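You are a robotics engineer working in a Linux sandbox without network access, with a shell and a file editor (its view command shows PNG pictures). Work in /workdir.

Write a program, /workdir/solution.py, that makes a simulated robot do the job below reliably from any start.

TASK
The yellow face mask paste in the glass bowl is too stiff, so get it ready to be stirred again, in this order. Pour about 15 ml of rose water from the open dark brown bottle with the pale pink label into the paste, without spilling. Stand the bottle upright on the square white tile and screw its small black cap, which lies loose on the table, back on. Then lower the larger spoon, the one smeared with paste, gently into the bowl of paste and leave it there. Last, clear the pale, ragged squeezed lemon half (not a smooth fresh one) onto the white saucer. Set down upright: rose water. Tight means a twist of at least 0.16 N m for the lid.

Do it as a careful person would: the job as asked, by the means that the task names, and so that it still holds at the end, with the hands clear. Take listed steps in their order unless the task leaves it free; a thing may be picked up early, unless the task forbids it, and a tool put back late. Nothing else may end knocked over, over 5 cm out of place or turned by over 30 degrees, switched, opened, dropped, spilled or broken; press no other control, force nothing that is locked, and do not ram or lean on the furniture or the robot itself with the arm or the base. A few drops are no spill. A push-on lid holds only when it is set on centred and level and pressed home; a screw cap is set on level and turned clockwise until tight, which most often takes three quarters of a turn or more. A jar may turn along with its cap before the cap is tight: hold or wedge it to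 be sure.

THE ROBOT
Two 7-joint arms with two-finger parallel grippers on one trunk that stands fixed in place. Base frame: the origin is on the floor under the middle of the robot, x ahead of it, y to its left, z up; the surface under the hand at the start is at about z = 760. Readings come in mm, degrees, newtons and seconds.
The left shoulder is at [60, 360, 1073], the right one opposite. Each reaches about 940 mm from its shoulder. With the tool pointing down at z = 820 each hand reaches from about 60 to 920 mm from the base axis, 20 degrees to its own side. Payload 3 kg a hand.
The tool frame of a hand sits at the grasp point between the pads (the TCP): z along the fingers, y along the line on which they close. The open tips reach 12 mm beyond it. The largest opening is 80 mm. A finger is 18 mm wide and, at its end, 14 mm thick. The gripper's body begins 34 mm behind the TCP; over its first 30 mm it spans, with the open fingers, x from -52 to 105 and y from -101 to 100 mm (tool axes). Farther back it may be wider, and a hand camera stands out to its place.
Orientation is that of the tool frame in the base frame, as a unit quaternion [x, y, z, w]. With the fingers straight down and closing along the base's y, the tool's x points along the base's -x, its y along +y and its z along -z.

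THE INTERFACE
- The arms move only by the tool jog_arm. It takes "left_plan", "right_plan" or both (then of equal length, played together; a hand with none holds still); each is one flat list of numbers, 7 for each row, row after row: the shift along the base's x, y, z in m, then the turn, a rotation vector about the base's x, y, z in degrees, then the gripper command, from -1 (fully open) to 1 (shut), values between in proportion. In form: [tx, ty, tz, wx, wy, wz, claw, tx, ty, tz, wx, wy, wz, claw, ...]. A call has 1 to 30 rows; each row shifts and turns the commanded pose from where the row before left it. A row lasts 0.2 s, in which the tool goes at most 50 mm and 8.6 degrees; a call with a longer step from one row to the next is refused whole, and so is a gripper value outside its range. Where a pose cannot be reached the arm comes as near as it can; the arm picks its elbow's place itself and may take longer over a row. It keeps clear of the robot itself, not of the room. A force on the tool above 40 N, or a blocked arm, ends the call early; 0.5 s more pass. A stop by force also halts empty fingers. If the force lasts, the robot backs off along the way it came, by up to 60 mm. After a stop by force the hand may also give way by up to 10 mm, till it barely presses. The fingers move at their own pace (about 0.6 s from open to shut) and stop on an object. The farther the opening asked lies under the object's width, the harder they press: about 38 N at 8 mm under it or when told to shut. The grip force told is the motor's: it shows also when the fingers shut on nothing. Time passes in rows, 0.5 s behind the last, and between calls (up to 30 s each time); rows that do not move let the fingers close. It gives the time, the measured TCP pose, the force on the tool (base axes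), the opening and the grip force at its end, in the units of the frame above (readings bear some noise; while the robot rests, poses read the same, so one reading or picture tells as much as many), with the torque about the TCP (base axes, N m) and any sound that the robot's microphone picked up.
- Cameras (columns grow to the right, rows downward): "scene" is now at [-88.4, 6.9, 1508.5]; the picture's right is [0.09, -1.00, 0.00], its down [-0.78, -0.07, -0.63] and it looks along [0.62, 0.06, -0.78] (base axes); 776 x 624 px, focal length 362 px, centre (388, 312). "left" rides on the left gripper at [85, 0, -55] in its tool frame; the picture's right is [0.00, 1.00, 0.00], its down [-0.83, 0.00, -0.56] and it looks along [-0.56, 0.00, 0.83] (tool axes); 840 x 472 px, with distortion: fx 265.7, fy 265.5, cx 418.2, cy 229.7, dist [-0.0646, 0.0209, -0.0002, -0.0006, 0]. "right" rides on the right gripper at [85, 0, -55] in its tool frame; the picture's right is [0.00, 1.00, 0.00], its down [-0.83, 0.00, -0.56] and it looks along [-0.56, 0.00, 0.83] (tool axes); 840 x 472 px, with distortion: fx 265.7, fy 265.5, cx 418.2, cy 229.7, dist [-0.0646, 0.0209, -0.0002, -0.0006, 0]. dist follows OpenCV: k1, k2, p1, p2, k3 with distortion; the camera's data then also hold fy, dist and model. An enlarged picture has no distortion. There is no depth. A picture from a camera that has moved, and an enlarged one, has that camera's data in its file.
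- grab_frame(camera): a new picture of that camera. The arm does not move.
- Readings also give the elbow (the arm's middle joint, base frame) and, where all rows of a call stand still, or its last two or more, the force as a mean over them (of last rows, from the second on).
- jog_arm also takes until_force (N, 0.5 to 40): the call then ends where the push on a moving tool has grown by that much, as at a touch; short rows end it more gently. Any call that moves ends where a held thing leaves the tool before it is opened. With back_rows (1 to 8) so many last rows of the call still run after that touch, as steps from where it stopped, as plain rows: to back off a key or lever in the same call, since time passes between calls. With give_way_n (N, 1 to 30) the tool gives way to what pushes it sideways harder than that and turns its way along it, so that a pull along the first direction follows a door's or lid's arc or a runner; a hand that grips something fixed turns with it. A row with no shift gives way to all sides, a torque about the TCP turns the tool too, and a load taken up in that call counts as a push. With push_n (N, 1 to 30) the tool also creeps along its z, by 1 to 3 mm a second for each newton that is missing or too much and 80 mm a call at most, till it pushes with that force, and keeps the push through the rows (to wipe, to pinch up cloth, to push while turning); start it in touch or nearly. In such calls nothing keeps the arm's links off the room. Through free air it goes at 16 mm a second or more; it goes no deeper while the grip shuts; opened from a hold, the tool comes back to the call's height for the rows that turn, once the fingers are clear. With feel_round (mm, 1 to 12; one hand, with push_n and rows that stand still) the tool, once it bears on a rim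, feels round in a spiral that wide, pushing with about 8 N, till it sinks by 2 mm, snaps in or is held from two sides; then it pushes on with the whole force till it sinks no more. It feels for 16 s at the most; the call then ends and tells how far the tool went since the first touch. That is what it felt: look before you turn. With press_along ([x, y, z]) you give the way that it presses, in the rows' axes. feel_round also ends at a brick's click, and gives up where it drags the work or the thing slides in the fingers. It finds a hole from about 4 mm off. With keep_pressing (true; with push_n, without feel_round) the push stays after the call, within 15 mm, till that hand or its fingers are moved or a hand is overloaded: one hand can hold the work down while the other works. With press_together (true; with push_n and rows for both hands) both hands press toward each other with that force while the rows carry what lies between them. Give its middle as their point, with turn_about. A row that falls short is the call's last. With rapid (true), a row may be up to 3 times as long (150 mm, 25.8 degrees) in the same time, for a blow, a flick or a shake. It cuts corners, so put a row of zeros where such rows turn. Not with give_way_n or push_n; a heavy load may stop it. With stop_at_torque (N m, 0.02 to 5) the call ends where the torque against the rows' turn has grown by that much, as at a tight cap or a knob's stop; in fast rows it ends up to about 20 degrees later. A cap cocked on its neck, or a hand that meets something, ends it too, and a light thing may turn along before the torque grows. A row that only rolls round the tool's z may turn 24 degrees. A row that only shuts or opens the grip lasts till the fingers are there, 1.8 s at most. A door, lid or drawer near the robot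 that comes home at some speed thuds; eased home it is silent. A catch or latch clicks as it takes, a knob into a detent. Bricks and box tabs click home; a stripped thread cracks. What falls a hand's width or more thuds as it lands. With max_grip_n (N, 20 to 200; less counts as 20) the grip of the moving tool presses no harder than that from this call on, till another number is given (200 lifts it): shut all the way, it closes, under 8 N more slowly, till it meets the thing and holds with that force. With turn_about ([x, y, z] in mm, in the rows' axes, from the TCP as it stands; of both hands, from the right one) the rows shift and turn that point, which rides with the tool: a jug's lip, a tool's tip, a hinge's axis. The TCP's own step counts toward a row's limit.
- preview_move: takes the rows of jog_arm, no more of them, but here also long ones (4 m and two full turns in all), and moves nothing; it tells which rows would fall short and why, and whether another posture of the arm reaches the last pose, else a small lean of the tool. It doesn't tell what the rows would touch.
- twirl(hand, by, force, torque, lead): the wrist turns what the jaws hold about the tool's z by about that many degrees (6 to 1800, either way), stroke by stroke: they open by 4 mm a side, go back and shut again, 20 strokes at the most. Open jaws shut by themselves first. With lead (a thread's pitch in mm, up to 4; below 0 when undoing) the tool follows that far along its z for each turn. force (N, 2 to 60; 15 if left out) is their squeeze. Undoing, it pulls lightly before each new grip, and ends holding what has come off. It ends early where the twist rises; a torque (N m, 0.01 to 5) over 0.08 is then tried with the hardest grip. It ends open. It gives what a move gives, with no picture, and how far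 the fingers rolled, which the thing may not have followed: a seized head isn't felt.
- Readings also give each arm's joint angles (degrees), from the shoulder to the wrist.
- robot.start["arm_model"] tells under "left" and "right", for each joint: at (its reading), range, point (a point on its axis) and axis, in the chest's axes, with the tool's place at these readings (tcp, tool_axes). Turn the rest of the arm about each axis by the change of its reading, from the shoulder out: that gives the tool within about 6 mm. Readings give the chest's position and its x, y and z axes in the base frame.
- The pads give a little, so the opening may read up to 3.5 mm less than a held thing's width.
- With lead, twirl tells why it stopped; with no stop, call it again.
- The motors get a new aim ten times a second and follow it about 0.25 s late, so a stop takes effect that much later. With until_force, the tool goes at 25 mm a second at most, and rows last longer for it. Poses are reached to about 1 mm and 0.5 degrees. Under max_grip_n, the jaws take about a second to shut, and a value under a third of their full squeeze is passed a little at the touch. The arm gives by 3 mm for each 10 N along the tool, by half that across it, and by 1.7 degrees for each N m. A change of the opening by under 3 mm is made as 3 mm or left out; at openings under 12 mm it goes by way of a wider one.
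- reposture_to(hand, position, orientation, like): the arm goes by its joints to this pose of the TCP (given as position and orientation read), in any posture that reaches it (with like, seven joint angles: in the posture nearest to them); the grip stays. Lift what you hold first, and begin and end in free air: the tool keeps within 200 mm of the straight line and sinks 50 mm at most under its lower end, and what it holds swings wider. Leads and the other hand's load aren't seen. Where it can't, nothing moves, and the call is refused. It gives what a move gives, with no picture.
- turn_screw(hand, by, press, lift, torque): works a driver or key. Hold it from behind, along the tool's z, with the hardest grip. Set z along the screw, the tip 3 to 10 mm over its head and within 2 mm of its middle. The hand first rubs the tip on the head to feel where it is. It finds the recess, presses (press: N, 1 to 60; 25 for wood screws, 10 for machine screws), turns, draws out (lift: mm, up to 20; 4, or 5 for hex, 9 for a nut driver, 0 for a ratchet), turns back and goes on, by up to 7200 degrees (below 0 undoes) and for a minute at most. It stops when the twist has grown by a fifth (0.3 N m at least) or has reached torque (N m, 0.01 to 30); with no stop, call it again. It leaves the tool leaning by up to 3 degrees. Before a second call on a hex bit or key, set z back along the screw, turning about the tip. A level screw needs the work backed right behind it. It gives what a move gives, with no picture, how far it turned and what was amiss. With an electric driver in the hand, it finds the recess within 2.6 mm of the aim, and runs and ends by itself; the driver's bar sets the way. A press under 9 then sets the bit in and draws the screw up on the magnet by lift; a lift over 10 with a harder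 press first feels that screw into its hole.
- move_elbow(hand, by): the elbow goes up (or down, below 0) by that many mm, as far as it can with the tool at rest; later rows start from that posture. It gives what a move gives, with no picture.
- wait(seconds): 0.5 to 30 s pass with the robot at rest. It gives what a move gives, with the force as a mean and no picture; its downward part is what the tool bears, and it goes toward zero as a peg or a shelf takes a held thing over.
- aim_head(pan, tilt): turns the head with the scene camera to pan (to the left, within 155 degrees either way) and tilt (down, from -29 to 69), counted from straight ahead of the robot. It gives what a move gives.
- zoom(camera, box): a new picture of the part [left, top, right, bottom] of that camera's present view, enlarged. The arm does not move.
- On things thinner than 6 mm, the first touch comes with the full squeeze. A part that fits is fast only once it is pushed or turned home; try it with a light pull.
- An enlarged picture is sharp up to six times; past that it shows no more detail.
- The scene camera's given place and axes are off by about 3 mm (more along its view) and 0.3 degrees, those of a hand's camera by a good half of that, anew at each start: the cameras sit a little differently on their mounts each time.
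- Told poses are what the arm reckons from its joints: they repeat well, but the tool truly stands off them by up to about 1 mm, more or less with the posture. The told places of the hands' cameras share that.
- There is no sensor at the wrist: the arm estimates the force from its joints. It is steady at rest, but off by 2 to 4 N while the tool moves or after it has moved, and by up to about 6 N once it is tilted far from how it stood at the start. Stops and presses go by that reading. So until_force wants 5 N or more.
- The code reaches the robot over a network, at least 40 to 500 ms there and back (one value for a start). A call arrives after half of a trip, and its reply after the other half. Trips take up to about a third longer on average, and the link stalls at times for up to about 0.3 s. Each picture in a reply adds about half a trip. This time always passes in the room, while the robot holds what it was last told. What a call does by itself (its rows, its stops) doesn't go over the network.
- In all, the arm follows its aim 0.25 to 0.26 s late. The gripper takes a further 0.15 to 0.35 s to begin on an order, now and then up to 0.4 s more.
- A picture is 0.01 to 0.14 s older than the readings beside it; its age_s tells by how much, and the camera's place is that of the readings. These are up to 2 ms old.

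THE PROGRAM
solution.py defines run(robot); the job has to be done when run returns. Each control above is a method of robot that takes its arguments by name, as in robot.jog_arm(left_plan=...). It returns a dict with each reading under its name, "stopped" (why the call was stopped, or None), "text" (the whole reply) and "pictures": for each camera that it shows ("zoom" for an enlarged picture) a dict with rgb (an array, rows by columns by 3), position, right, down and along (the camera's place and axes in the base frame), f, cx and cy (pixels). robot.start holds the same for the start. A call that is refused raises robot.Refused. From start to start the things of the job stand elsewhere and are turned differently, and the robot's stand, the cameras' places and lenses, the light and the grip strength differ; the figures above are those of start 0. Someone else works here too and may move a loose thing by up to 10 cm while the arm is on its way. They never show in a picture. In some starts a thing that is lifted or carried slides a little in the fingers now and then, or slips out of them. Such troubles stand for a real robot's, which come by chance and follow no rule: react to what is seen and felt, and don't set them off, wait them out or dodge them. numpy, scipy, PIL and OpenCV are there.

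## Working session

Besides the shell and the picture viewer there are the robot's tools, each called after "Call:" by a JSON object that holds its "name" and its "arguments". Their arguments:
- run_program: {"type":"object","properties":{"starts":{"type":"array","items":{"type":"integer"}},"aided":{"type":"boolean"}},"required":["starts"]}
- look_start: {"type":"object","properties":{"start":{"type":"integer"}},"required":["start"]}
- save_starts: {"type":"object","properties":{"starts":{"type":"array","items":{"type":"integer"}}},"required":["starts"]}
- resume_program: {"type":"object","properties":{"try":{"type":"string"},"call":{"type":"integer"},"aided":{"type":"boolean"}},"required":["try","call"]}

Start 0 reads:
t: 0.0
left_position: [502.3, 224.2, 1086.3]
left_orientation: [-0.001, 1.0, 0.0, 0.0]
left_wrist_force: [0.0, 0.0, 0.0]
left_torque: [0.0, 0.0, 0.0]
left_width: 79.9
left_gripper_force: 0.0
left_joint angles: [9.3, -15.3, 7.3, 133.0, 2.2, 62.2, 15.4]
left_elbow: [54.0, 349.9, 1399.1]
right_position: [550.1, -346.9, 1067.9]
right_orientation: [0.0, 1.0, 0.0, 0.0]
right_wrist_force: [0.0, 0.0, 0.0]
right_torque: [0.0, 0.0, 0.0]
right_width: 79.9
right_gripper_force: 0.0
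right_joint angles: [1.2, -9.4, 0.3, 129.9, 0.0, 59.5, 1.5]
right_elbow: [89.0, -358.9, 1398.0]
chest position: [0.0, 0.1, 1072.9]
chest axes: [[1.0, 0.0, 0.0], [0.0, 1.0, 0.0], [0.0, 0.0, 1.0]]
head pan, tilt: [5.2, 51.2]
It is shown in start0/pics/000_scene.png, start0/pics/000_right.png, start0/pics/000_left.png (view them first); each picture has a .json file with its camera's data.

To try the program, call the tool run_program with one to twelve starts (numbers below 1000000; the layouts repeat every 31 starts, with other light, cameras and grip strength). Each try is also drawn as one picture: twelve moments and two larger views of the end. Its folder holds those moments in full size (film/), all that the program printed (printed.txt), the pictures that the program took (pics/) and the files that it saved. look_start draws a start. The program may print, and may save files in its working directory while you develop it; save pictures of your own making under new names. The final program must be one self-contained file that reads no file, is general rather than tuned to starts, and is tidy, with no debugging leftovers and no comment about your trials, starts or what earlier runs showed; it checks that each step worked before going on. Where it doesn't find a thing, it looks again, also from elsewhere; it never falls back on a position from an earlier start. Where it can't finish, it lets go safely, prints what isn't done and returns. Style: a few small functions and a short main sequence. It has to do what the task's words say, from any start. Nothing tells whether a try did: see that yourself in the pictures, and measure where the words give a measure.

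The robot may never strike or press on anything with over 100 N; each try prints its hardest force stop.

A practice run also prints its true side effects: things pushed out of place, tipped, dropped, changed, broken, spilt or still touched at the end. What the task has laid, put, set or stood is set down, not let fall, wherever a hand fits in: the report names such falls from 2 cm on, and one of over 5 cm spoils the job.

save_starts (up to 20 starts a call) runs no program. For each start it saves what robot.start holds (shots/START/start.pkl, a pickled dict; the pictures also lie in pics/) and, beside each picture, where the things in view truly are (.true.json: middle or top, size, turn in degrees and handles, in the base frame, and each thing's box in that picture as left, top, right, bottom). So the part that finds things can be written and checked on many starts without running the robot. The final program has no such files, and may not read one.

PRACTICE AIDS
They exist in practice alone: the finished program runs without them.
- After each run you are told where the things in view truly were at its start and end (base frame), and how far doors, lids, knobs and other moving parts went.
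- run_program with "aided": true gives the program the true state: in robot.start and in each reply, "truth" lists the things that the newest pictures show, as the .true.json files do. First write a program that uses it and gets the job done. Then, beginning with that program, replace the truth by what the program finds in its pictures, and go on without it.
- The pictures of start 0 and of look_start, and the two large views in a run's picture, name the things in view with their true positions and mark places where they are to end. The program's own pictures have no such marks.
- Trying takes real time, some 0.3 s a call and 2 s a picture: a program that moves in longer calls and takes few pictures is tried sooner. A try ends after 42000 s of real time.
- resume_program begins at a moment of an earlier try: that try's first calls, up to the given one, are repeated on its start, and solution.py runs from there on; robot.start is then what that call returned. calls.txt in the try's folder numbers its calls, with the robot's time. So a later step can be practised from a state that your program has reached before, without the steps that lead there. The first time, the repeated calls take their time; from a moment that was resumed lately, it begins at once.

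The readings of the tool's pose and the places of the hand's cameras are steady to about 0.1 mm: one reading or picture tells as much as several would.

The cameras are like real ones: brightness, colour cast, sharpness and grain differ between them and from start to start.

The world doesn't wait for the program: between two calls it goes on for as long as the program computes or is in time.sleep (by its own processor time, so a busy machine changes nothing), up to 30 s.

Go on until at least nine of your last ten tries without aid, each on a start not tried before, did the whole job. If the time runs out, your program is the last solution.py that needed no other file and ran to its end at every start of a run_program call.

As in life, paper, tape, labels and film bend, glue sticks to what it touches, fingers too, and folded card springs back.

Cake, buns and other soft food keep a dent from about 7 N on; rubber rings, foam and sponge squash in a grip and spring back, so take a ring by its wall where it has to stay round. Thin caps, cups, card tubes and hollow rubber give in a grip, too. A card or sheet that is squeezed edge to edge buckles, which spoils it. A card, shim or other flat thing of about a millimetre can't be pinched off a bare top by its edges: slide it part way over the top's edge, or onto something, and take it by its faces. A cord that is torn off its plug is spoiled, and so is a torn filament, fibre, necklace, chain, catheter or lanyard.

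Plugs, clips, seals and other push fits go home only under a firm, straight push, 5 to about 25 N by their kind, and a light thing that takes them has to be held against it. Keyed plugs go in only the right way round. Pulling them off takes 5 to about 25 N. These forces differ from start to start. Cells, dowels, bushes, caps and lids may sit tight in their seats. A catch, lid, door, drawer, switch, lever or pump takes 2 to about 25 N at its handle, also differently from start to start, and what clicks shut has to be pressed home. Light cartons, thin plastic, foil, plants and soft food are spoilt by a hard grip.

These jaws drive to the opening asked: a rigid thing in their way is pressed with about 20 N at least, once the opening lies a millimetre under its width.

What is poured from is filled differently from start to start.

```bash
cd /workdir; ls -laR . | head -50; cat start0/pics/*.json; nproc; free -g; python3 -c "import cv2, scipy, numpy; print(cv2.__version__, scipy.__version__, numpy.__version__)"; pip list 2>/dev/null
```

```text
.:
total 16
drwxr-xr-x  4 agent agent 4096 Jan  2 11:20 .
drwxr-xr-x 22 root  root  4096 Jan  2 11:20 ..
drwxr-xr-x  2 agent agent 4096 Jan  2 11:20 pics
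drwxr-xr-x  3 agent agent 4096 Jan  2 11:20 start0

./pics:
total 8
drwxr-xr-x 2 agent agent 4096 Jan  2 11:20 .
drwxr-xr-x 4 agent agent 4096 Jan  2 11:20 ..

./start0:
total 12
drwxr-xr-x 3 agent agent 4096 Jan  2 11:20 .
drwxr-xr-x 4 agent agent 4096 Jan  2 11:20 ..
drwxr-xr-x 2 agent agent 4096 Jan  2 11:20 pics

./start0/pics:
total 1616
drwxr-xr-x 2 agent agent   4096 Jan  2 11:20 .
drwxr-xr-x 3 agent agent   4096 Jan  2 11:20 ..
-rw-r--r-- 1 agent agent    270 Jan  1  1970 000_left.json
-rw-r--r-- 1 agent agent 461707 Jan  1  1970 000_left.png
-rw-r--r-- 1 agent agent    270 Jan  1  1970 000_right.json
-rw-r--r-- 1 agent agent 537249 Jan  1  1970 000_right.png
-rw-r--r-- 1 agent agent    194 Jan  1  1970 000_scene.json
-rw-r--r-- 1 agent agent 628251 Jan  1  1970 000_scene.png
{"position": [416.4, 223.2, 1141.7], "right": [-0.0013, 1.0, 0.0], "down": [0.8263, 0.0011, 0.5633], "along": [0.5633, 0.0007, -0.8263], "f": 265.7, "cx": 418.2, "cy": 229.7, "fy": 265.5, "dist": [-0.0646, 0.0209, -0.0002, -0.0006, 0], "model": "radial", "age_s": 0.104}{"position": [464.9, -346.1, 1122.9], "right": [0.0004, 1.0, -0.0007], "down": [0.826, 0.0, 0.5636], "along": [0.5636, -0.0008, -0.826], "f": 265.7, "cx": 418.2, "cy": 229.7, "fy": 265.5, "dist": [-0.0646, 0.0209, -0.0002, -0.0006, 0], "model": "radial", "age_s": 0.103}{"position": [-88.4, 6.9, 1508.5], "right": [0.0904, -0.9959, 0.0], "down": [-0.7763, -0.0704, -0.6264], "along": [0.6239, 0.0566, -0.7795], "f": 362.0, "cx": 388.0, "cy": 312.0, "age_s": 0.106}2
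               total        used        free      shared  buff/cache   available
Mem:               3           0           3           0           0           3
Swap:              0           0           0
4.12.0 1.16.1 2.3.5
```

View /workdir/start0/pics/000_scene.png

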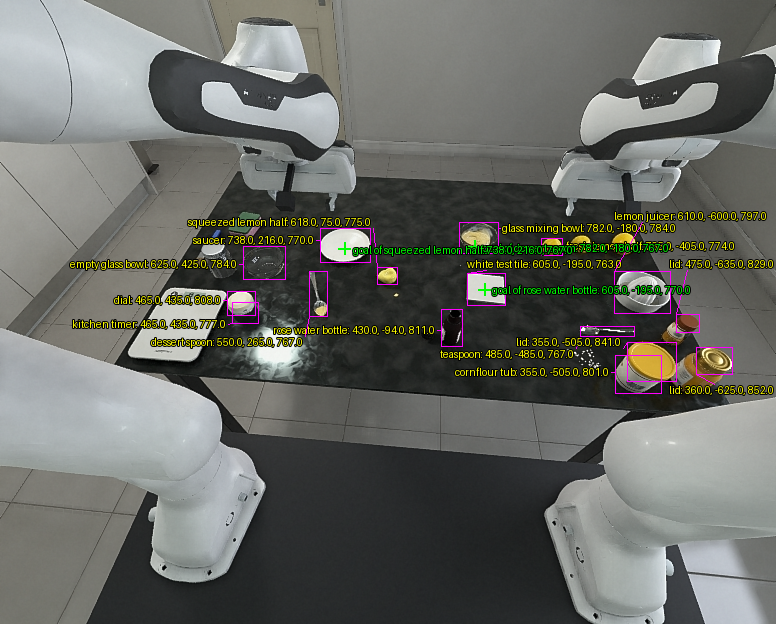

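View /workdir/start0/pics/000_right.png

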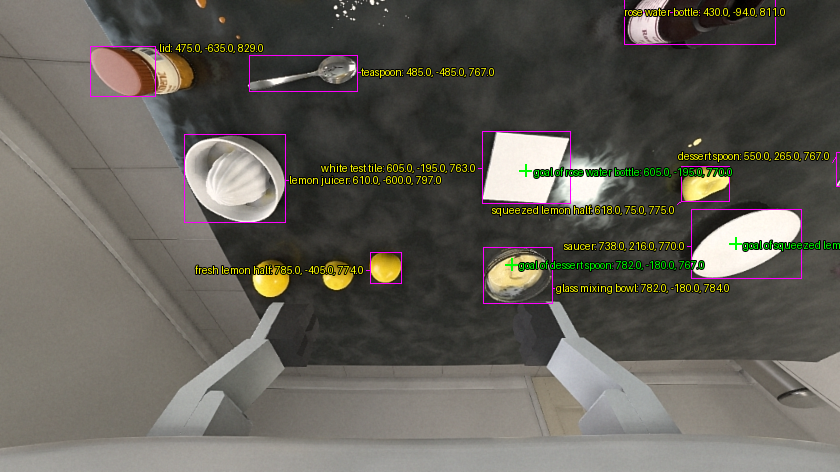

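View /workdir/start0/pics/000_left.png

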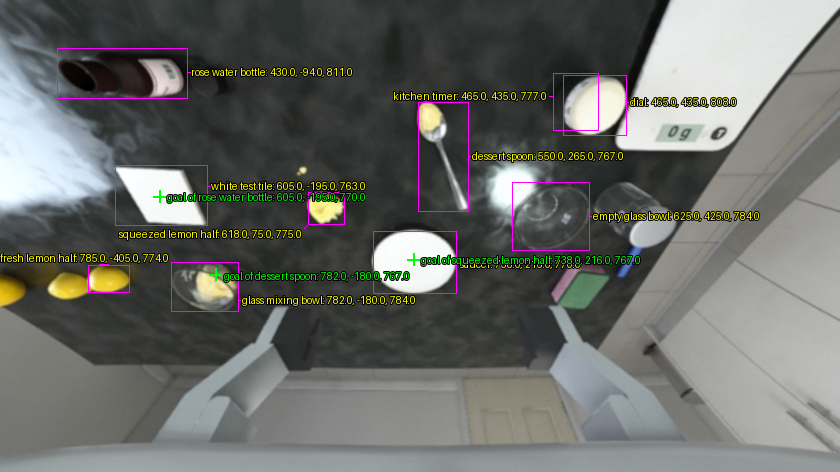

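Call:
{"name": "save_starts", "arguments": {"starts": [0,1,2,3,4,5,6,7,8,9,10,11,12,13,14,15,16,17,18,19]}}

```text
shots/0: start.pkl, pics/000_scene.true.json, pics/000_right.true.json, pics/000_left.true.json
shots/1: start.pkl, pics/000_scene.true.json, pics/000_right.true.json, pics/000_left.true.json
shots/2: start.pkl, pics/000_scene.true.json, pics/000_right.true.json, pics/000_left.true.json
shots/3: start.pkl, pics/000_scene.true.json, pics/000_right.true.json, pics/000_left.true.json
shots/4: start.pkl, pics/000_scene.true.json, pics/000_right.true.json, pics/000_left.true.json
shots/5: start.pkl, pics/000_scene.true.json, pics/000_right.true.json, pics/000_left.true.json
shots/6: start.pkl, pics/000_scene.true.json, pics/000_right.true.json, pics/000_left.true.json
shots/7: start.pkl, pics/000_scene.true.json, pics/000_right.true.json, pics/000_left.true.json
shots/8: start.pkl, pics/000_scene.true.json, pics/000_right.true.json, pics/000_left.true.json
shots/9: start.pkl, pics/000_scene.true.json, pics/000_right.true.json, pics/000_left.true.json
shots/10: start.pkl, pics/000_scene.true.json, pics/000_right.true.json, pics/000_left.true.json
shots/11: start.pkl, pics/000_scene.true.json, pics/000_right.true.json, pics/000_left.true.json
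shots/12: start.pkl, pics/000_scene.true.json, pics/000_right.true.json, pics/000_left.true.json
shots/13: start.pkl, pics/000_scene.true.json, pics/000_right.true.json, pics/000_left.true.json
shots/14: start.pkl, pics/000_scene.true.json, pics/000_right.true.json, pics/000_left.true.json
shots/15: start.pkl, pics/000_scene.true.json, pics/000_right.true.json, pics/000_left.true.json
shots/16: start.pkl, pics/000_scene.true.json, pics/000_right.true.json, pics/000_left.true.json
shots/17: start.pkl, pics/000_scene.true.json, pics/000_right.true.json, pics/000_left.true.json
shots/18: start.pkl, pics/000_scene.true.json, pics/000_right.true.json, pics/000_left.true.json
shots/19: start.pkl, pics/000_scene.true.json, pics/000_right.true.json, pics/000_left.true.json
```

```bash
cd /workdir; ls -R shots/0; cat shots/0/pics/000_scene.true.json; echo; python3 -c "
import pickle
d=pickle.load(open('shots/0/start.pkl','rb'))
for k,v in d.items():
    if k=='pictures':
        for c,p in v.items(): print(c,{a:(b.shape if hasattr(b,'shape') and a=='rgb' else b) for a,b in p.items()})
    else: print(k,':',v)
"
```

```text
shots/0:
pics
start.pkl

shots/0/pics:
000_left.json
000_left.png
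000_left.true.json
000_right.json
000_right.png
000_right.true.json
000_scene.json
000_scene.png
000_scene.true.json
{"time_s": 0.0, "things": [{"name": "rose water bottle", "centre": [430.0, -94.0, 811.0], "size": [43.0, 43.0, 103.0], "yaw": 88.0, "tilt": 0, "foot_top_z": [760.0, 863.0], "box": [441, 309, 462, 346]}, {"name": "glass mixing bowl", "centre": [782.0, -180.0, 784.0], "size": [114.0, 112.0, 48.0], "yaw": 173.0, "tilt": 0, "foot_top_z": [760.0, 808.0], "box": [459, 222, 498, 253]}, {"name": "white test tile", "centre": [605.0, -195.0, 763.0], "size": [100.0, 100.0, 7.0], "yaw": -4.0, "tilt": 0, "foot_top_z": [760.0, 767.0], "box": [467, 273, 505, 305]}, {"name": "dessert spoon", "centre": [550.0, 265.0, 767.0], "size": [176.0, 35.0, 14.0], "yaw": -158.0, "tilt": 0, "foot_top_z": [760.0, 774.0], "handles": [[573.0, 274.0, 768.0]], "box": [309, 271, 327, 316]}, {"name": "squeezed lemon half", "centre": [618.0, 75.0, 775.0], "corners": [[594.0, 79.0, 777.0], [619.0, 51.0, 777.0], [648.0, 67.0, 777.0], [611.0, 103.0, 772.0]], "top_z": 792.0, "box": [377, 267, 397, 284]}, {"name": "saucer", "centre": [738.0, 216.0, 770.0], "size": [150.0, 146.0, 20.0], "yaw": -84.0, "tilt": 0, "foot_top_z": [760.0, 780.0], "box": [320, 228, 370, 262]}, {"name": "teaspoon", "centre": [485.0, -485.0, 767.0], "size": [140.0, 29.0, 14.0], "yaw": 98.0, "tilt": 0, "foot_top_z": [760.0, 774.0], "handles": [[488.0, -504.0, 767.0]], "box": [580, 326, 634, 336]}, {"name": "lid", "centre": [355.0, -505.0, 841.0], "size": [92.0, 92.0, 10.0], "yaw": 110.0, "tilt": 0, "foot_top_z": [836.0, 846.0], "box": [627, 342, 676, 381]}, {"name": "dial", "centre": [465.0, 435.0, 808.0], "moves": "turns", "axis": [0.0, 0.0, -1.0], "pivot": [465.0, 435.0, 799.0], "now": 0.0, "shut_open": [0.0, 355.0], "box":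 [227, 291, 255, 315]}, {"name": "cornflour tub", "centre": [355.0, -505.0, 801.0], "size": [84.0, 84.0, 82.0], "yaw": 110.0, "tilt": 0, "foot_top_z": [760.0, 842.0], "box": [615, 355, 661, 393]}, {"name": "kitchen timer", "centre": [465.0, 435.0, 777.0], "size": [62.0, 62.0, 34.0], "yaw": 70.0, "tilt": 0, "foot_top_z": [760.0, 794.0], "box": [232, 302, 258, 323]}, {"name": "lid", "centre": [475.0, -635.0, 829.0], "size": [40.0, 40.0, 15.0], "yaw": 130.0, "tilt": 0, "foot_top_z": [821.0, 836.0], "box": [676, 314, 699, 332]}, {"name": "fresh lemon half", "centre": [785.0, -405.0, 774.0], "corners": [[758.0, -401.0, 766.0], [781.0, -432.0, 765.0], [812.0, -409.0, 765.0], [789.0, -378.0, 765.0]], "top_z": 799.0, "box": [541, 238, 562, 255]}, {"name": "empty glass bowl", "centre": [625.0, 425.0, 784.0], "size": [114.0, 112.0, 48.0], "yaw": 90.0, "tilt": 0, "foot_top_z": [760.0, 808.0], "box": [243, 246, 285, 279]}, {"name": "lemon juicer", "centre": [610.0, -600.0, 797.0], "size": [127.0, 120.0, 75.0], "yaw": 120.0, "tilt": 0, "foot_top_z": [760.0, 835.0], "box": [614, 271, 670, 313]}, {"name": "lid", "centre": [360.0, -625.0, 852.0], "size": [60.0, 59.0, 14.0], "yaw": 125.0, "tilt": 0, "foot_top_z": [845.0, 859.0], "box": [696, 347, 732, 374]}]}
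stopped : None
text : t: 0.0
left_position: [502.3, 224.2, 1086.3]
left_orientation: [-0.001, 1.0, 0.0, 0.0]
left_wrist_force: [0.0, 0.0, 0.0]
left_torque: [0.0, 0.0, 0.0]
left_width: 79.9
left_gripper_force: 0.0
left_joint angles: [9.3, -15.3, 7.3, 133.0, 2.2, 62.2, 15.4]
left_elbow: [54.0, 349.9, 1399.1]
right_position: [550.1, -346.9, 1067.9]
right_orientation: [0.0, 1.0, 0.0, 0.0]
right_wrist_force: [0.0, 0.0, 0.0]
right_torque: [0.0, 0.0, 0.0]
right_width: 79.9
right_gripper_force: 0.0
right_joint angles: [1.2, -9.4, 0.3, 129.9, 0.0, 59.5, 1.5]
right_elbow: [89.0, -358.9, 1398.0]
chest position: [0.0, 0.1, 1072.9]
chest axes: [[1.0, 0.0, 0.0], [0.0, 1.0, 0.0], [0.0, 0.0, 1.0]]
head pan, tilt: [5.2, 51.2]
t : 0.0
left_position : [502.3, 224.2, 1086.3]
left_orientation : [-0.001, 1.0, 0.0, 0.0]
left_wrist_force : [0.0, 0.0, 0.0]
left_torque : [0.0, 0.0, 0.0]
left_width : 79.9
left_gripper_force : 0.0
left_joint angles : [9.3, -15.3, 7.3, 133.0, 2.2, 62.2, 15.4]
left_elbow : [54.0, 349.9, 1399.1]
right_position : [550.1, -346.9, 1067.9]
right_orientation : [0.0, 1.0, 0.0, 0.0]
right_wrist_force : [0.0, 0.0, 0.0]
right_torque : [0.0, 0.0, 0.0]
right_width : 79.9
right_gripper_force : 0.0
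right_joint angles : [1.2, -9.4, 0.3, 129.9, 0.0, 59.5, 1.5]
right_elbow : [89.0, -358.9, 1398.0]
chest position : [0.0, 0.1, 1072.9]
chest axes : [[1.0, 0.0, 0.0], [0.0, 1.0, 0.0], [0.0, 0.0, 1.0]]
head pan, tilt : [5.2, 51.2]
scene {'position': array([ -88.4,    6.9, 1508.5]), 'right': array([ 0.0904, -0.9959,  0.    ]), 'down': array([-0.7763, -0.0704, -0.6264]), 'along': array([ 0.6239,  0.0566, -0.7795]), 'f': 362.0, 'cx': 388.0, 'cy': 312.0, 'age_s': 0.106, 'rgb': (624, 776, 3)}
right {'position': array([ 464.9, -346.1, 1122.9]), 'right': array([ 4.e-04,  1.e+00, -7.e-04]), 'down': array([0.826 , 0.    , 0.5636]), 'along': array([ 5.636e-01, -8.000e-04, -8.260e-01]), 'f': 265.7, 'cx': 418.2, 'cy': 229.7, 'fy': 265.5, 'dist': array([-0.0646,  0.0209, -0.0002, -0.0006,  0.    ]), 'model': 'radial', 'age_s': 0.103, 'rgb': (472, 840, 3)}
left {'position': array([ 416.4,  223.2, 1141.7]), 'right': array([-0.0013,  1.    ,  0.    ]), 'down': array([0.8263, 0.0011, 0.5633]), 'along': array([ 5.633e-01,  7.000e-04, -8.263e-01]), 'f': 265.7, 'cx': 418.2, 'cy': 229.7, 'fy': 265.5, 'dist': array([-0.0646,  0.0209, -0.0002, -0.0006,  0.    ]), 'model': 'radial', 'age_s': 0.104, 'rgb': (472, 840, 3)}
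arm_model : {'left': {'at': [9.28, -15.34, 7.3, 133.03, 2.16, 62.2, 15.41], 'range': [[-164.0, 164.0], [-99.0, 99.0], [-164.0, 164.0], [6.0, 174.0], [-164.0, 164.0], [-33.0, 179.0], [-209.0, 119.0]], 'point': [[60.0, 360.0, 0.0], [60.0, 360.0, 0.0], [-22.5, 373.5, 304.7], [53.7, 350.4, 326.4], [417.6, 247.6, 220.3], [417.6, 247.6, 220.3], [502.5, 224.4, 113.3]], 'axis': [[0.0, 0.0, -1.0], [0.1612, 0.9869, 0.0], [0.2612, -0.0427, -0.9644], [0.2809, 0.9592, 0.0336], [-0.8533, 0.2335, 0.4662], [0.2641, 0.9645, 0.0003], [-0.0003, -0.0003, 1.0]], 'slides': [False, False, False, False, False, False, False], 'tcp': [502.5, 224.4, 13.3], 'tool_axes': [[-1.0, -0.0016, -0.0003], [-0.0016, 1.0, 0.0003], [0.0003, 0.0003, -1.0]]}, 'right': {'at': [1.21, -9.45, 0.32, 129.9, 0.03, 59.51, 1.51], 'range': [[-164.0, 164.0], [-99.0, 99.0], [-164.0, 164.0], [6.0, 174.0], [-164.0, 164.0], [-33.0, 179.0], [-209.0, 119.0]], 'point': [[60.0, -360.0, 0.0], [60.0, -360.0, 0.0], [8.1, -361.1, 311.7], [89.5, -358.9, 325.3], [462.2, -349.2, 201.8], [462.2, -349.2, 201.8], [550.3, -346.9, 94.8]], 'axis': [[0.0, 0.0, 1.0], [-0.021, 0.9998, 0.0], [-0.1641, -0.0035, 0.9864], [-0.0265, 0.9997, -0.0009], [0.8618, 0.0224, -0.5068], [-0.0262, 0.9997, -0.0004], [0.0008, -0.0004, -1.0]], 'slides': [False, False, False, False, False, False, False], 'tcp': [550.3, -346.9, -5.2], 'tool_axes': [[-1.0, 0.0001, -0.0008], [0.0001, 1.0, -0.0004], [0.0008, -0.0004, -1.0]]}}
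```

Call:
{"name": "save_starts", "arguments": {"starts": [20,21,22,23,24,25,26,27,28,29,30]}}

```text
shots/20: start.pkl, pics/000_scene.true.json, pics/000_right.true.json, pics/000_left.true.json
shots/21: start.pkl, pics/000_scene.true.json, pics/000_right.true.json, pics/000_left.true.json
shots/22: start.pkl, pics/000_scene.true.json, pics/000_right.true.json, pics/000_left.true.json
shots/23: start.pkl, pics/000_scene.true.json, pics/000_right.true.json, pics/000_left.true.json
shots/24: start.pkl, pics/000_scene.true.json, pics/000_right.true.json, pics/000_left.true.json
shots/25: start.pkl, pics/000_scene.true.json, pics/000_right.true.json, pics/000_left.true.json
shots/26: start.pkl, pics/000_scene.true.json, pics/000_right.true.json, pics/000_left.true.json
shots/27: start.pkl, pics/000_scene.true.json, pics/000_right.true.json, pics/000_left.true.json
shots/28: start.pkl, pics/000_scene.true.json, pics/000_right.true.json, pics/000_left.true.json
shots/29: start.pkl, pics/000_scene.true.json, pics/000_right.true.json, pics/000_left.true.json
shots/30: start.pkl, pics/000_scene.true.json, pics/000_right.true.json, pics/000_left.true.json
```

```bash
cd /workdir; python3 -c "
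import json,pickle
for s in range(20):
    d=pickle.load(open(f'shots/{s}/start.pkl','rb'))
    print('== start',s, d['left_position'], d['right_position'], d['chest position'], d['head pan, tilt'], d['pictures']['scene']['position'], d['pictures']['scene']['f'], d['chest axes'][0])
    th={}
    for c in ['scene','left','right']:
        for t in json.load(open(f'shots/{s}/pics/000_{c}.true.json'))['things']:
            th[(t['name'],tuple(t['centre']))]=t
    for k,t in th.items():
        if any(w in k[0] for w in ['bottle','mixing','tile','dessert','squeezed','saucer','cap']):
            print('   ',t['name'],t['centre'],t.get('size'),t.get('yaw'),t.get('foot_top_z'),t.get('top_z'))
    print('    others:',[k[0] for k in th if not any(w in k[0] for w in ['bottle','mixing','tile','dessert','squeezed','saucer','cap'])])
"
```

```text
== start 0 [502.3, 224.2, 1086.3] [550.1, -346.9, 1067.9] [0.0, 0.1, 1072.9] [5.2, 51.2] [ -88.4    6.9 1508.5] 362.0 [1.0, 0.0, 0.0]
    rose water bottle [430.0, -94.0, 811.0] [43.0, 43.0, 103.0] 88.0 [760.0, 863.0] None
    glass mixing bowl [782.0, -180.0, 784.0] [114.0, 112.0, 48.0] 173.0 [760.0, 808.0] None
    white test tile [605.0, -195.0, 763.0] [100.0, 100.0, 7.0] -4.0 [760.0, 767.0] None
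    dessert spoon [550.0, 265.0, 767.0] [176.0, 35.0, 14.0] -158.0 [760.0, 774.0] None
    squeezed lemon half [618.0, 75.0, 775.0] None None None 792.0
    saucer [738.0, 216.0, 770.0] [150.0, 146.0, 20.0] -84.0 [760.0, 780.0] None
    others: ['teaspoon', 'lid', 'dial', 'cornflour tub', 'kitchen timer', 'lid', 'fresh lemon half', 'empty glass bowl', 'lemon juicer', 'lid']
== start 1 [555.1, 140.0, 1059.1] [535.9, -311.0, 1127.1] [-0.0, -0.1, 1073.0] [0.3, 42.0] [-8.0400e+01  4.0000e-01  1.5214e+03] 317.6 [1.0, 0.0, 0.0]
    rose water bottle [594.0, -227.0, 811.0] [43.0, 43.0, 103.0] 132.0 [760.0, 863.0] None
    glass mixing bowl [820.0, -79.0, 784.0] [114.0, 112.0, 48.0] 73.0 [760.0, 808.0] None
    white test tile [508.0, -89.0, 763.0] [100.0, 100.0, 7.0] 178.0 [760.0, 767.0] None
    dessert spoon [591.0, 180.0, 767.0] [176.0, 35.0, 14.0] 167.0 [760.0, 774.0] None
    squeezed lemon half [568.0, 25.0, 775.0] None None None 792.0
    saucer [826.0, 137.0, 770.0] [150.0, 146.0, 20.0] 96.0 [760.0, 780.0] None
    others: ['empty glass bowl', 'dial', 'kitchen timer', 'lid', 'lid', 'teaspoon', 'fresh lemon half', 'lid', 'small glass jar']
== start 2 [570.8, 109.4, 1064.1] [467.6, -297.5, 1130.7] [-0.0, 0.0, 1072.8] [4.6, 56.2] [ -93.4    5.6 1502.2] 322.8 [1.0, 0.0004, 0.0]
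    rose water bottle [569.0, -248.0, 811.0] [43.0, 43.0, 103.0] 38.0 [760.0, 863.0] None
    glass mixing bowl [816.0, -71.0, 784.0] [114.0, 112.0, 48.0] 4.0 [760.0, 808.0] None
    white test tile [512.0, -106.0, 763.0] [100.0, 100.0, 7.0] 52.0 [760.0, 767.0] None
    dessert spoon [371.0, 127.0, 767.0] [176.0, 35.0, 14.0] -82.0 [760.0, 774.0] None
    squeezed lemon half [568.0, 25.0, 775.0] None None None 792.0
    saucer [776.0, 176.0, 770.0] [150.0, 146.0, 20.0] -129.0 [760.0, 780.0] None
    others: ['empty glass bowl', 'lid', 'dial', 'lid', 'teaspoon', 'kitchen timer', 'lid']
== start 3 [597.9, 272.3, 1047.9] [617.8, -261.6, 1118.7] [0.1, 0.0, 1072.9] [4.0, 44.2] [ -82.2    5.6 1518.2] 401.0 [1.0, 0.0004, 0.0]
    rose water bottle [373.0, -97.0, 811.0] [43.0, 43.0, 103.0] -30.0 [760.0, 863.0] None
    glass mixing bowl [771.0, -71.0, 784.0] [114.0, 112.0, 48.0] -132.0 [760.0, 808.0] None
    white test tile [519.0, -190.0, 763.0] [100.0, 100.0, 7.0] 81.0 [760.0, 767.0] None
    dessert spoon [396.0, 273.0, 767.0] [176.0, 35.0, 14.0] -35.0 [760.0, 774.0] None
    squeezed lemon half [568.0, 125.0, 775.0] None None None 792.0
    saucer [765.0, 193.0, 770.0] [150.0, 146.0, 20.0] -170.0 [760.0, 780.0] None
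    others: ['empty glass bowl', 'dial', 'fresh lemon half', 'lid', 'kitchen timer', 'fresh lemon half', 'small glass jar', 'teaspoon', 'lid', 'lemon juicer']
== start 4 [570.3, 247.2, 1080.8] [632.0, -245.4, 1126.0] [0.0, 0.0, 1073.0] [11.7, 48.6] [ -87.3   15.8 1512.1] 367.7 [1.0, 0.0, 0.0]
    rose water bottle [730.0, -258.0, 811.0] [43.0, 43.0, 103.0] -19.0 [760.0, 863.0] None
    glass mixing bowl [792.0, -62.0, 784.0] [114.0, 112.0, 48.0] -26.0 [760.0, 808.0] None
    white test tile [569.0, -188.0, 763.0] [100.0, 100.0, 7.0] -46.0 [760.0, 767.0] None
    dessert spoon [511.0, 309.0, 767.0] [176.0, 35.0, 14.0] -128.0 [760.0, 774.0] None
    squeezed lemon half [718.0, 125.0, 775.0] None None None 792.0
    saucer [949.0, 341.0, 770.0] [150.0, 146.0, 20.0] 124.0 [760.0, 780.0] None
    others: ['dial', 'kitchen timer', 'lid', 'lid', 'teaspoon', 'empty glass bowl', 'cornflour tub', 'fresh lemon half', 'lid']
== start 5 [614.6, 239.0, 1112.7] [582.0, -306.3, 1065.3] [0.0, -0.1, 1073.0] [-2.0, 53.5] [ -90.4   -2.5 1505.6] 381.9 [1.0, 0.0004, 0.0]
    rose water bottle [651.0, -141.0, 811.0] [43.0, 43.0, 103.0] -13.0 [760.0, 863.0] None
    glass mixing bowl [822.0, -11.0, 784.0] [114.0, 112.0, 48.0] 32.0 [760.0, 808.0] None
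    white test tile [342.0, -227.0, 763.0] [100.0, 100.0, 7.0] 172.0 [760.0, 767.0] None
    dessert spoon [511.0, 320.0, 767.0] [176.0, 35.0, 14.0] 159.0 [760.0, 774.0] None
    squeezed lemon half [568.0, 125.0, 775.0] None None None 792.0
    saucer [823.0, 281.0, 770.0] [150.0, 146.0, 20.0] -54.0 [760.0, 780.0] None
    others: ['fresh lemon half', 'teaspoon', 'fresh lemon half', 'lemon juicer', 'lid', 'lid', 'empty glass bowl', 'lemon', 'cornflour tub', 'turmeric jar']
== start 6 [572.9, 192.0, 1071.9] [562.5, -296.3, 1052.9] [-0.0, 0.1, 1073.1] [1.4, 55.7] [ -92.7    1.8 1502.8] 317.8 [1.0, 0.0, 0.0]
    rose water bottle [541.0, -176.0, 811.0] [43.0, 43.0, 103.0] -89.0 [760.0, 863.0] None
    glass mixing bowl [678.0, -199.0, 784.0] [114.0, 112.0, 48.0] -128.0 [760.0, 808.0] None
    white test tile [382.0, -220.0, 763.0] [100.0, 100.0, 7.0] 179.0 [760.0, 767.0] None
    dessert spoon [335.0, 196.0, 767.0] [176.0, 35.0, 14.0] 97.0 [760.0, 774.0] None
    squeezed lemon half [568.0, 25.0, 775.0] None None None 792.0
    saucer [768.0, 143.0, 770.0] [150.0, 146.0, 20.0] -43.0 [760.0, 780.0] None
    others: ['empty glass bowl', 'dial', 'fresh lemon half', 'lid', 'teaspoon', 'kitchen timer', 'lid', 'small glass jar', 'fresh lemon half', 'lid']
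== start 7 [578.4, 188.6, 1043.2] [470.6, -221.5, 1112.7] [-0.1, 0.1, 1072.8] [2.4, 41.8] [ -80.3    3.5 1521.6] 396.2 [1.0, 0.0, 0.0]
    rose water bottle [657.0, -112.0, 811.0] [43.0, 43.0, 103.0] -153.0 [760.0, 863.0] None
    glass mixing bowl [861.0, -74.0, 784.0] [114.0, 112.0, 48.0] 164.0 [760.0, 808.0] None
    white test tile [616.0, -224.0, 763.0] [100.0, 100.0, 7.0] 169.0 [760.0, 767.0] None
    dessert spoon [534.0, 107.0, 767.0] [176.0, 35.0, 14.0] 149.0 [760.0, 774.0] None
    squeezed lemon half [718.0, 75.0, 775.0] None None None 792.0
    saucer [878.0, 250.0, 770.0] [150.0, 146.0, 20.0] 118.0 [760.0, 780.0] None
    others: ['dial', 'lid', 'kitchen timer', 'empty glass bowl', 'lid', 'cornflour tub', 'lid', 'teaspoon']
== start 8 [516.4, 197.8, 1079.3] [582.7, -231.2, 1100.8] [0.1, -0.0, 1073.1] [9.2, 44.5] [ -83.3   13.1 1517.7] 365.3 [1.0, 0.0004, 0.0]
    rose water bottle [589.0, -31.0, 811.0] [43.0, 43.0, 103.0] -142.0 [760.0, 863.0] None
    glass mixing bowl [830.0, -14.0, 784.0] [114.0, 112.0, 48.0] -128.0 [760.0, 808.0] None
    white test tile [467.0, -246.0, 763.0] [100.0, 100.0, 7.0] 138.0 [760.0, 767.0] None
    dessert spoon [373.0, 185.0, 767.0] [176.0, 35.0, 14.0] -172.0 [760.0, 774.0] None
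    squeezed lemon half [568.0, 125.0, 775.0] None None None 792.0
    saucer [753.0, 207.0, 770.0] [150.0, 146.0, 20.0] 67.0 [760.0, 780.0] None
    others: ['lid', 'fresh lemon half', 'dial', 'teaspoon', 'empty glass bowl', 'fresh lemon half', 'kitchen timer', 'lid']
== start 9 [600.9, 269.4, 1141.9] [585.4, -199.2, 1143.7] [0.0, 0.0, 1073.1] [6.7, 46.0] [ -84.1    9.4 1515.6] 339.5 [1.0, 0.0, 0.0]
    rose water bottle [557.0, -31.0, 811.0] [43.0, 43.0, 103.0] -62.0 [760.0, 863.0] None
    glass mixing bowl [852.0, -106.0, 784.0] [114.0, 112.0, 48.0] -126.0 [760.0, 808.0] None
    white test tile [475.0, -225.0, 763.0] [100.0, 100.0, 7.0] 71.0 [760.0, 767.0] None
    dessert spoon [433.0, 155.0, 767.0] [176.0, 35.0, 14.0] -142.0 [760.0, 774.0] None
    squeezed lemon half [618.0, 75.0, 775.0] None None None 792.0
    saucer [668.0, 268.0, 770.0] [150.0, 146.0, 20.0] -10.0 [760.0, 780.0] None
    others: ['empty glass bowl', 'dial', 'lid', 'kitchen timer', 'lid', 'small glass jar']
== start 10 [599.2, 97.7, 1095.1] [522.2, -399.4, 1125.1] [0.1, 0.0, 1072.9] [-15.7, 39.6] [ -81.9  -23.  1524.9] 304.7 [1.0, 0.0, 0.0]
    rose water bottle [789.0, -266.0, 811.0] [43.0, 43.0, 103.0] 94.0 [760.0, 863.0] None
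    glass mixing bowl [658.0, -287.0, 784.0] [114.0, 112.0, 48.0] -80.0 [760.0, 808.0] None
    white test tile [495.0, -322.0, 763.0] [100.0, 100.0, 7.0] -6.0 [760.0, 767.0] None
    dessert spoon [507.0, -2.0, 767.0] [176.0, 35.0, 14.0] 145.0 [760.0, 774.0] None
    squeezed lemon half [718.0, -25.0, 775.0] None None None 792.0
    saucer [736.0, 158.0, 770.0] [150.0, 146.0, 20.0] -156.0 [760.0, 780.0] None
    others: ['lid', 'dial', 'cornflour tub', 'kitchen timer', 'teaspoon', 'lid', 'empty glass bowl', 'lid', 'lid', 'lid']
== start 11 [504.6, 124.4, 1129.1] [566.1, -370.1, 1112.9] [-0.0, -0.0, 1073.1] [12.8, 47.9] [ -87.    17.4 1513. ] 316.6 [1.0, 0.0, 0.0]
    rose water bottle [374.0, -246.0, 811.0] [43.0, 43.0, 103.0] -125.0 [760.0, 863.0] None
    glass mixing bowl [758.0, -163.0, 784.0] [114.0, 112.0, 48.0] -123.0 [760.0, 808.0] None
    white test tile [343.0, -118.0, 763.0] [100.0, 100.0, 7.0] 6.0 [760.0, 767.0] None
    dessert spoon [474.0, 294.0, 767.0] [176.0, 35.0, 14.0] -171.0 [760.0, 774.0] None
    squeezed lemon half [568.0, 125.0, 775.0] None None None 792.0
    saucer [771.0, 237.0, 770.0] [150.0, 146.0, 20.0] 98.0 [760.0, 780.0] None
    others: ['teaspoon', 'lemon juicer', 'fresh lemon half', 'lid', 'lid', 'lid', 'fresh lemon half', 'turmeric jar', 'lid', 'lemon']
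== start 12 [654.2, 206.2, 1134.0] [593.1, -271.4, 1080.8] [0.1, 0.0, 1073.1] [-4.9, 51.1] [ -88.3   -6.6 1508.7] 312.2 [1.0, 0.0, 0.0]
    rose water bottle [718.0, -142.0, 811.0] [43.0, 43.0, 103.0] -77.0 [760.0, 863.0] None
    glass mixing bowl [822.0, -74.0, 784.0] [114.0, 112.0, 48.0] -171.0 [760.0, 808.0] None
    white test tile [636.0, -45.0, 763.0] [100.0, 100.0, 7.0] -170.0 [760.0, 767.0] None
    dessert spoon [423.0, 257.0, 767.0] [176.0, 35.0, 14.0] 121.0 [760.0, 774.0] None
    squeezed lemon half [668.0, 125.0, 775.0] None None None 792.0
    saucer [890.0, 276.0, 770.0] [150.0, 146.0, 20.0] 116.0 [760.0, 780.0] None
    others: ['teaspoon', 'lid', 'cornflour tub', 'fresh lemon half', 'lid', 'lemon juicer', 'lid', 'lid', 'turmeric jar', 'fresh lemon half']
== start 13 [511.4, 265.1, 1135.4] [519.8, -185.3, 1055.6] [0.0, -0.0, 1073.2] [4.2, 48.5] [ -85.9    5.7 1512.2] 331.4 [1.0, 0.0, 0.0]
    rose water bottle [655.0, -112.0, 811.0] [43.0, 43.0, 103.0] -118.0 [760.0, 863.0] None
    glass mixing bowl [583.0, 106.0, 784.0] [114.0, 112.0, 48.0] 90.0 [760.0, 808.0] None
    white test tile [533.0, -128.0, 763.0] [100.0, 100.0, 7.0] -38.0 [760.0, 767.0] None
    dessert spoon [545.0, 301.0, 767.0] [176.0, 35.0, 14.0] -54.0 [760.0, 774.0] None
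    squeezed lemon half [718.0, 125.0, 775.0] None None None 792.0
    saucer [877.0, 80.0, 770.0] [150.0, 146.0, 20.0] -98.0 [760.0, 780.0] None
    others: ['lid', 'lid', 'teaspoon', 'cornflour tub', 'dial', 'kitchen timer', 'lid']
== start 14 [582.9, 141.4, 1073.6] [470.8, -205.3, 1106.2] [-0.1, -0.0, 1073.1] [-10.9, 46.4] [ -85.3  -15.1 1515.1] 389.4 [1.0, 0.0, 0.0]
    rose water bottle [479.0, -176.0, 811.0] [43.0, 43.0, 103.0] 162.0 [760.0, 863.0] None
    glass mixing bowl [625.0, -88.0, 784.0] [114.0, 112.0, 48.0] 17.0 [760.0, 808.0] None
    white test tile [369.0, -153.0, 763.0] [100.0, 100.0, 7.0] -90.0 [760.0, 767.0] None
    dessert spoon [412.0, 160.0, 767.0] [176.0, 35.0, 14.0] 179.0 [760.0, 774.0] None
    squeezed lemon half [568.0, 125.0, 775.0] None None None 792.0
    saucer [756.0, 130.0, 770.0] [150.0, 146.0, 20.0] 151.0 [760.0, 780.0] None
    others: ['lid', 'lid', 'teaspoon', 'cornflour tub', 'empty glass bowl', 'fresh lemon half']
== start 15 [482.3, 182.5, 1075.9] [592.8, -353.6, 1092.3] [-0.1, -0.2, 1073.1] [-8.0, 52.8] [ -90.4  -10.4 1506.4] 324.8 [1.0, 0.0, 0.0]
    rose water bottle [431.0, -128.0, 811.0] [43.0, 43.0, 103.0] 102.0 [760.0, 863.0] None
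    glass mixing bowl [812.0, -84.0, 784.0] [114.0, 112.0, 48.0] 22.0 [760.0, 808.0] None
    white test tile [658.0, -213.0, 763.0] [100.0, 100.0, 7.0] -76.0 [760.0, 767.0] None
    dessert spoon [489.0, 281.0, 767.0] [176.0, 35.0, 14.0] -143.0 [760.0, 774.0] None
    squeezed lemon half [618.0, 75.0, 775.0] None None None 792.0
    saucer [710.0, 251.0, 770.0] [150.0, 146.0, 20.0] 69.0 [760.0, 780.0] None
    others: ['teaspoon', 'dial', 'fresh lemon half', 'lid', 'lid', 'kitchen timer', 'lemon juicer', 'lid', 'empty glass bowl', 'fresh lemon half']
== start 16 [590.6, 227.5, 1060.2] [532.7, -313.9, 1089.7] [0.0, 0.1, 1073.0] [6.4, 37.4] [ -77.9    9.6 1528.3] 359.8 [1.0, 0.0004, 0.0]
    rose water bottle [474.0, -230.0, 811.0] [43.0, 43.0, 103.0] -75.0 [760.0, 863.0] None
    glass mixing bowl [827.0, 1.0, 784.0] [114.0, 112.0, 48.0] 44.0 [760.0, 808.0] None
    white test tile [716.0, -187.0, 763.0] [100.0, 100.0, 7.0] -134.0 [760.0, 767.0] None
    dessert spoon [588.0, -83.0, 767.0] [176.0, 35.0, 14.0] -73.0 [760.0, 774.0] None
    squeezed lemon half [668.0, 125.0, 775.0] None None None 792.0
    saucer [825.0, 231.0, 770.0] [150.0, 146.0, 20.0] 62.0 [760.0, 780.0] None
    others: ['lid', 'teaspoon', 'cornflour tub', 'dial', 'lid', 'lid', 'lid', 'empty glass bowl', 'kitchen timer', 'turmeric jar']
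== start 17 [489.3, 255.2, 1061.0] [501.6, -178.0, 1091.5] [-0.0, 0.1, 1073.1] [-4.4, 55.5] [ -92.6   -5.5 1503. ] 310.8 [1.0, 0.0004, 0.0]
    rose water bottle [661.0, -123.0, 811.0] [43.0, 43.0, 103.0] 40.0 [760.0, 863.0] None
    glass mixing bowl [790.0, -23.0, 784.0] [114.0, 112.0, 48.0] 23.0 [760.0, 808.0] None
    white test tile [478.0, -196.0, 763.0] [100.0, 100.0, 7.0] 5.0 [760.0, 767.0] None
    dessert spoon [318.0, 214.0, 767.0] [176.0, 35.0, 14.0] 52.0 [760.0, 774.0] None
    squeezed lemon half [568.0, 125.0, 775.0] None None None 792.0
    saucer [751.0, 243.0, 770.0] [150.0, 146.0, 20.0] -33.0 [760.0, 780.0] None
    others: ['dial', 'empty glass bowl', 'kitchen timer', 'lid', 'teaspoon', 'lid', 'lid', 'fresh lemon half', 'small glass jar']
== start 18 [613.3, 219.1, 1123.3] [535.5, -354.6, 1054.4] [0.1, 0.1, 1072.9] [-10.7, 58.7] [ -97.   -12.7 1499.1] 329.2 [1.0, 0.0004, 0.0]
    rose water bottle [691.0, -83.0, 811.0] [43.0, 43.0, 103.0] -84.0 [760.0, 863.0] None
    glass mixing bowl [676.0, -238.0, 784.0] [114.0, 112.0, 48.0] 68.0 [760.0, 808.0] None
    white test tile [419.0, -311.0, 763.0] [100.0, 100.0, 7.0] 157.0 [760.0, 767.0] None
    dessert spoon [354.0, 216.0, 767.0] [176.0, 35.0, 14.0] -55.0 [760.0, 774.0] None
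    squeezed lemon half [568.0, 25.0, 775.0] None None None 792.0
    saucer [814.0, 116.0, 770.0] [150.0, 146.0, 20.0] -167.0 [760.0, 780.0] None
    others: ['teaspoon', 'fresh lemon half', 'lid', 'empty glass bowl', 'lid', 'cornflour tub', 'lemon juicer', 'fresh lemon half', 'dial', 'lid']
== start 19 [577.0, 335.8, 1119.1] [530.9, -227.2, 1051.8] [0.0, 0.0, 1072.9] [9.9, 41.4] [ -81.2   14.4 1522.1] 358.9 [1.0, 0.0, 0.0]
    rose water bottle [494.0, 107.0, 811.0] [43.0, 43.0, 103.0] 125.0 [760.0, 863.0] None
    glass mixing bowl [719.0, -156.0, 784.0] [114.0, 112.0, 48.0] -104.0 [760.0, 808.0] None
    white test tile [392.0, -237.0, 763.0] [100.0, 100.0, 7.0] 79.0 [760.0, 767.0] None
    dessert spoon [383.0, 166.0, 767.0] [176.0, 35.0, 14.0] 103.0 [760.0, 774.0] None
    squeezed lemon half [618.0, 125.0, 775.0] None None None 792.0
    saucer [879.0, 320.0, 770.0] [150.0, 146.0, 20.0] 69.0 [760.0, 780.0] None
    others: ['teaspoon', 'lid', 'dial', 'empty glass bowl', 'lid', 'lid', 'cornflour tub', 'kitchen timer', 'fresh lemon half', 'small glass jar']
```

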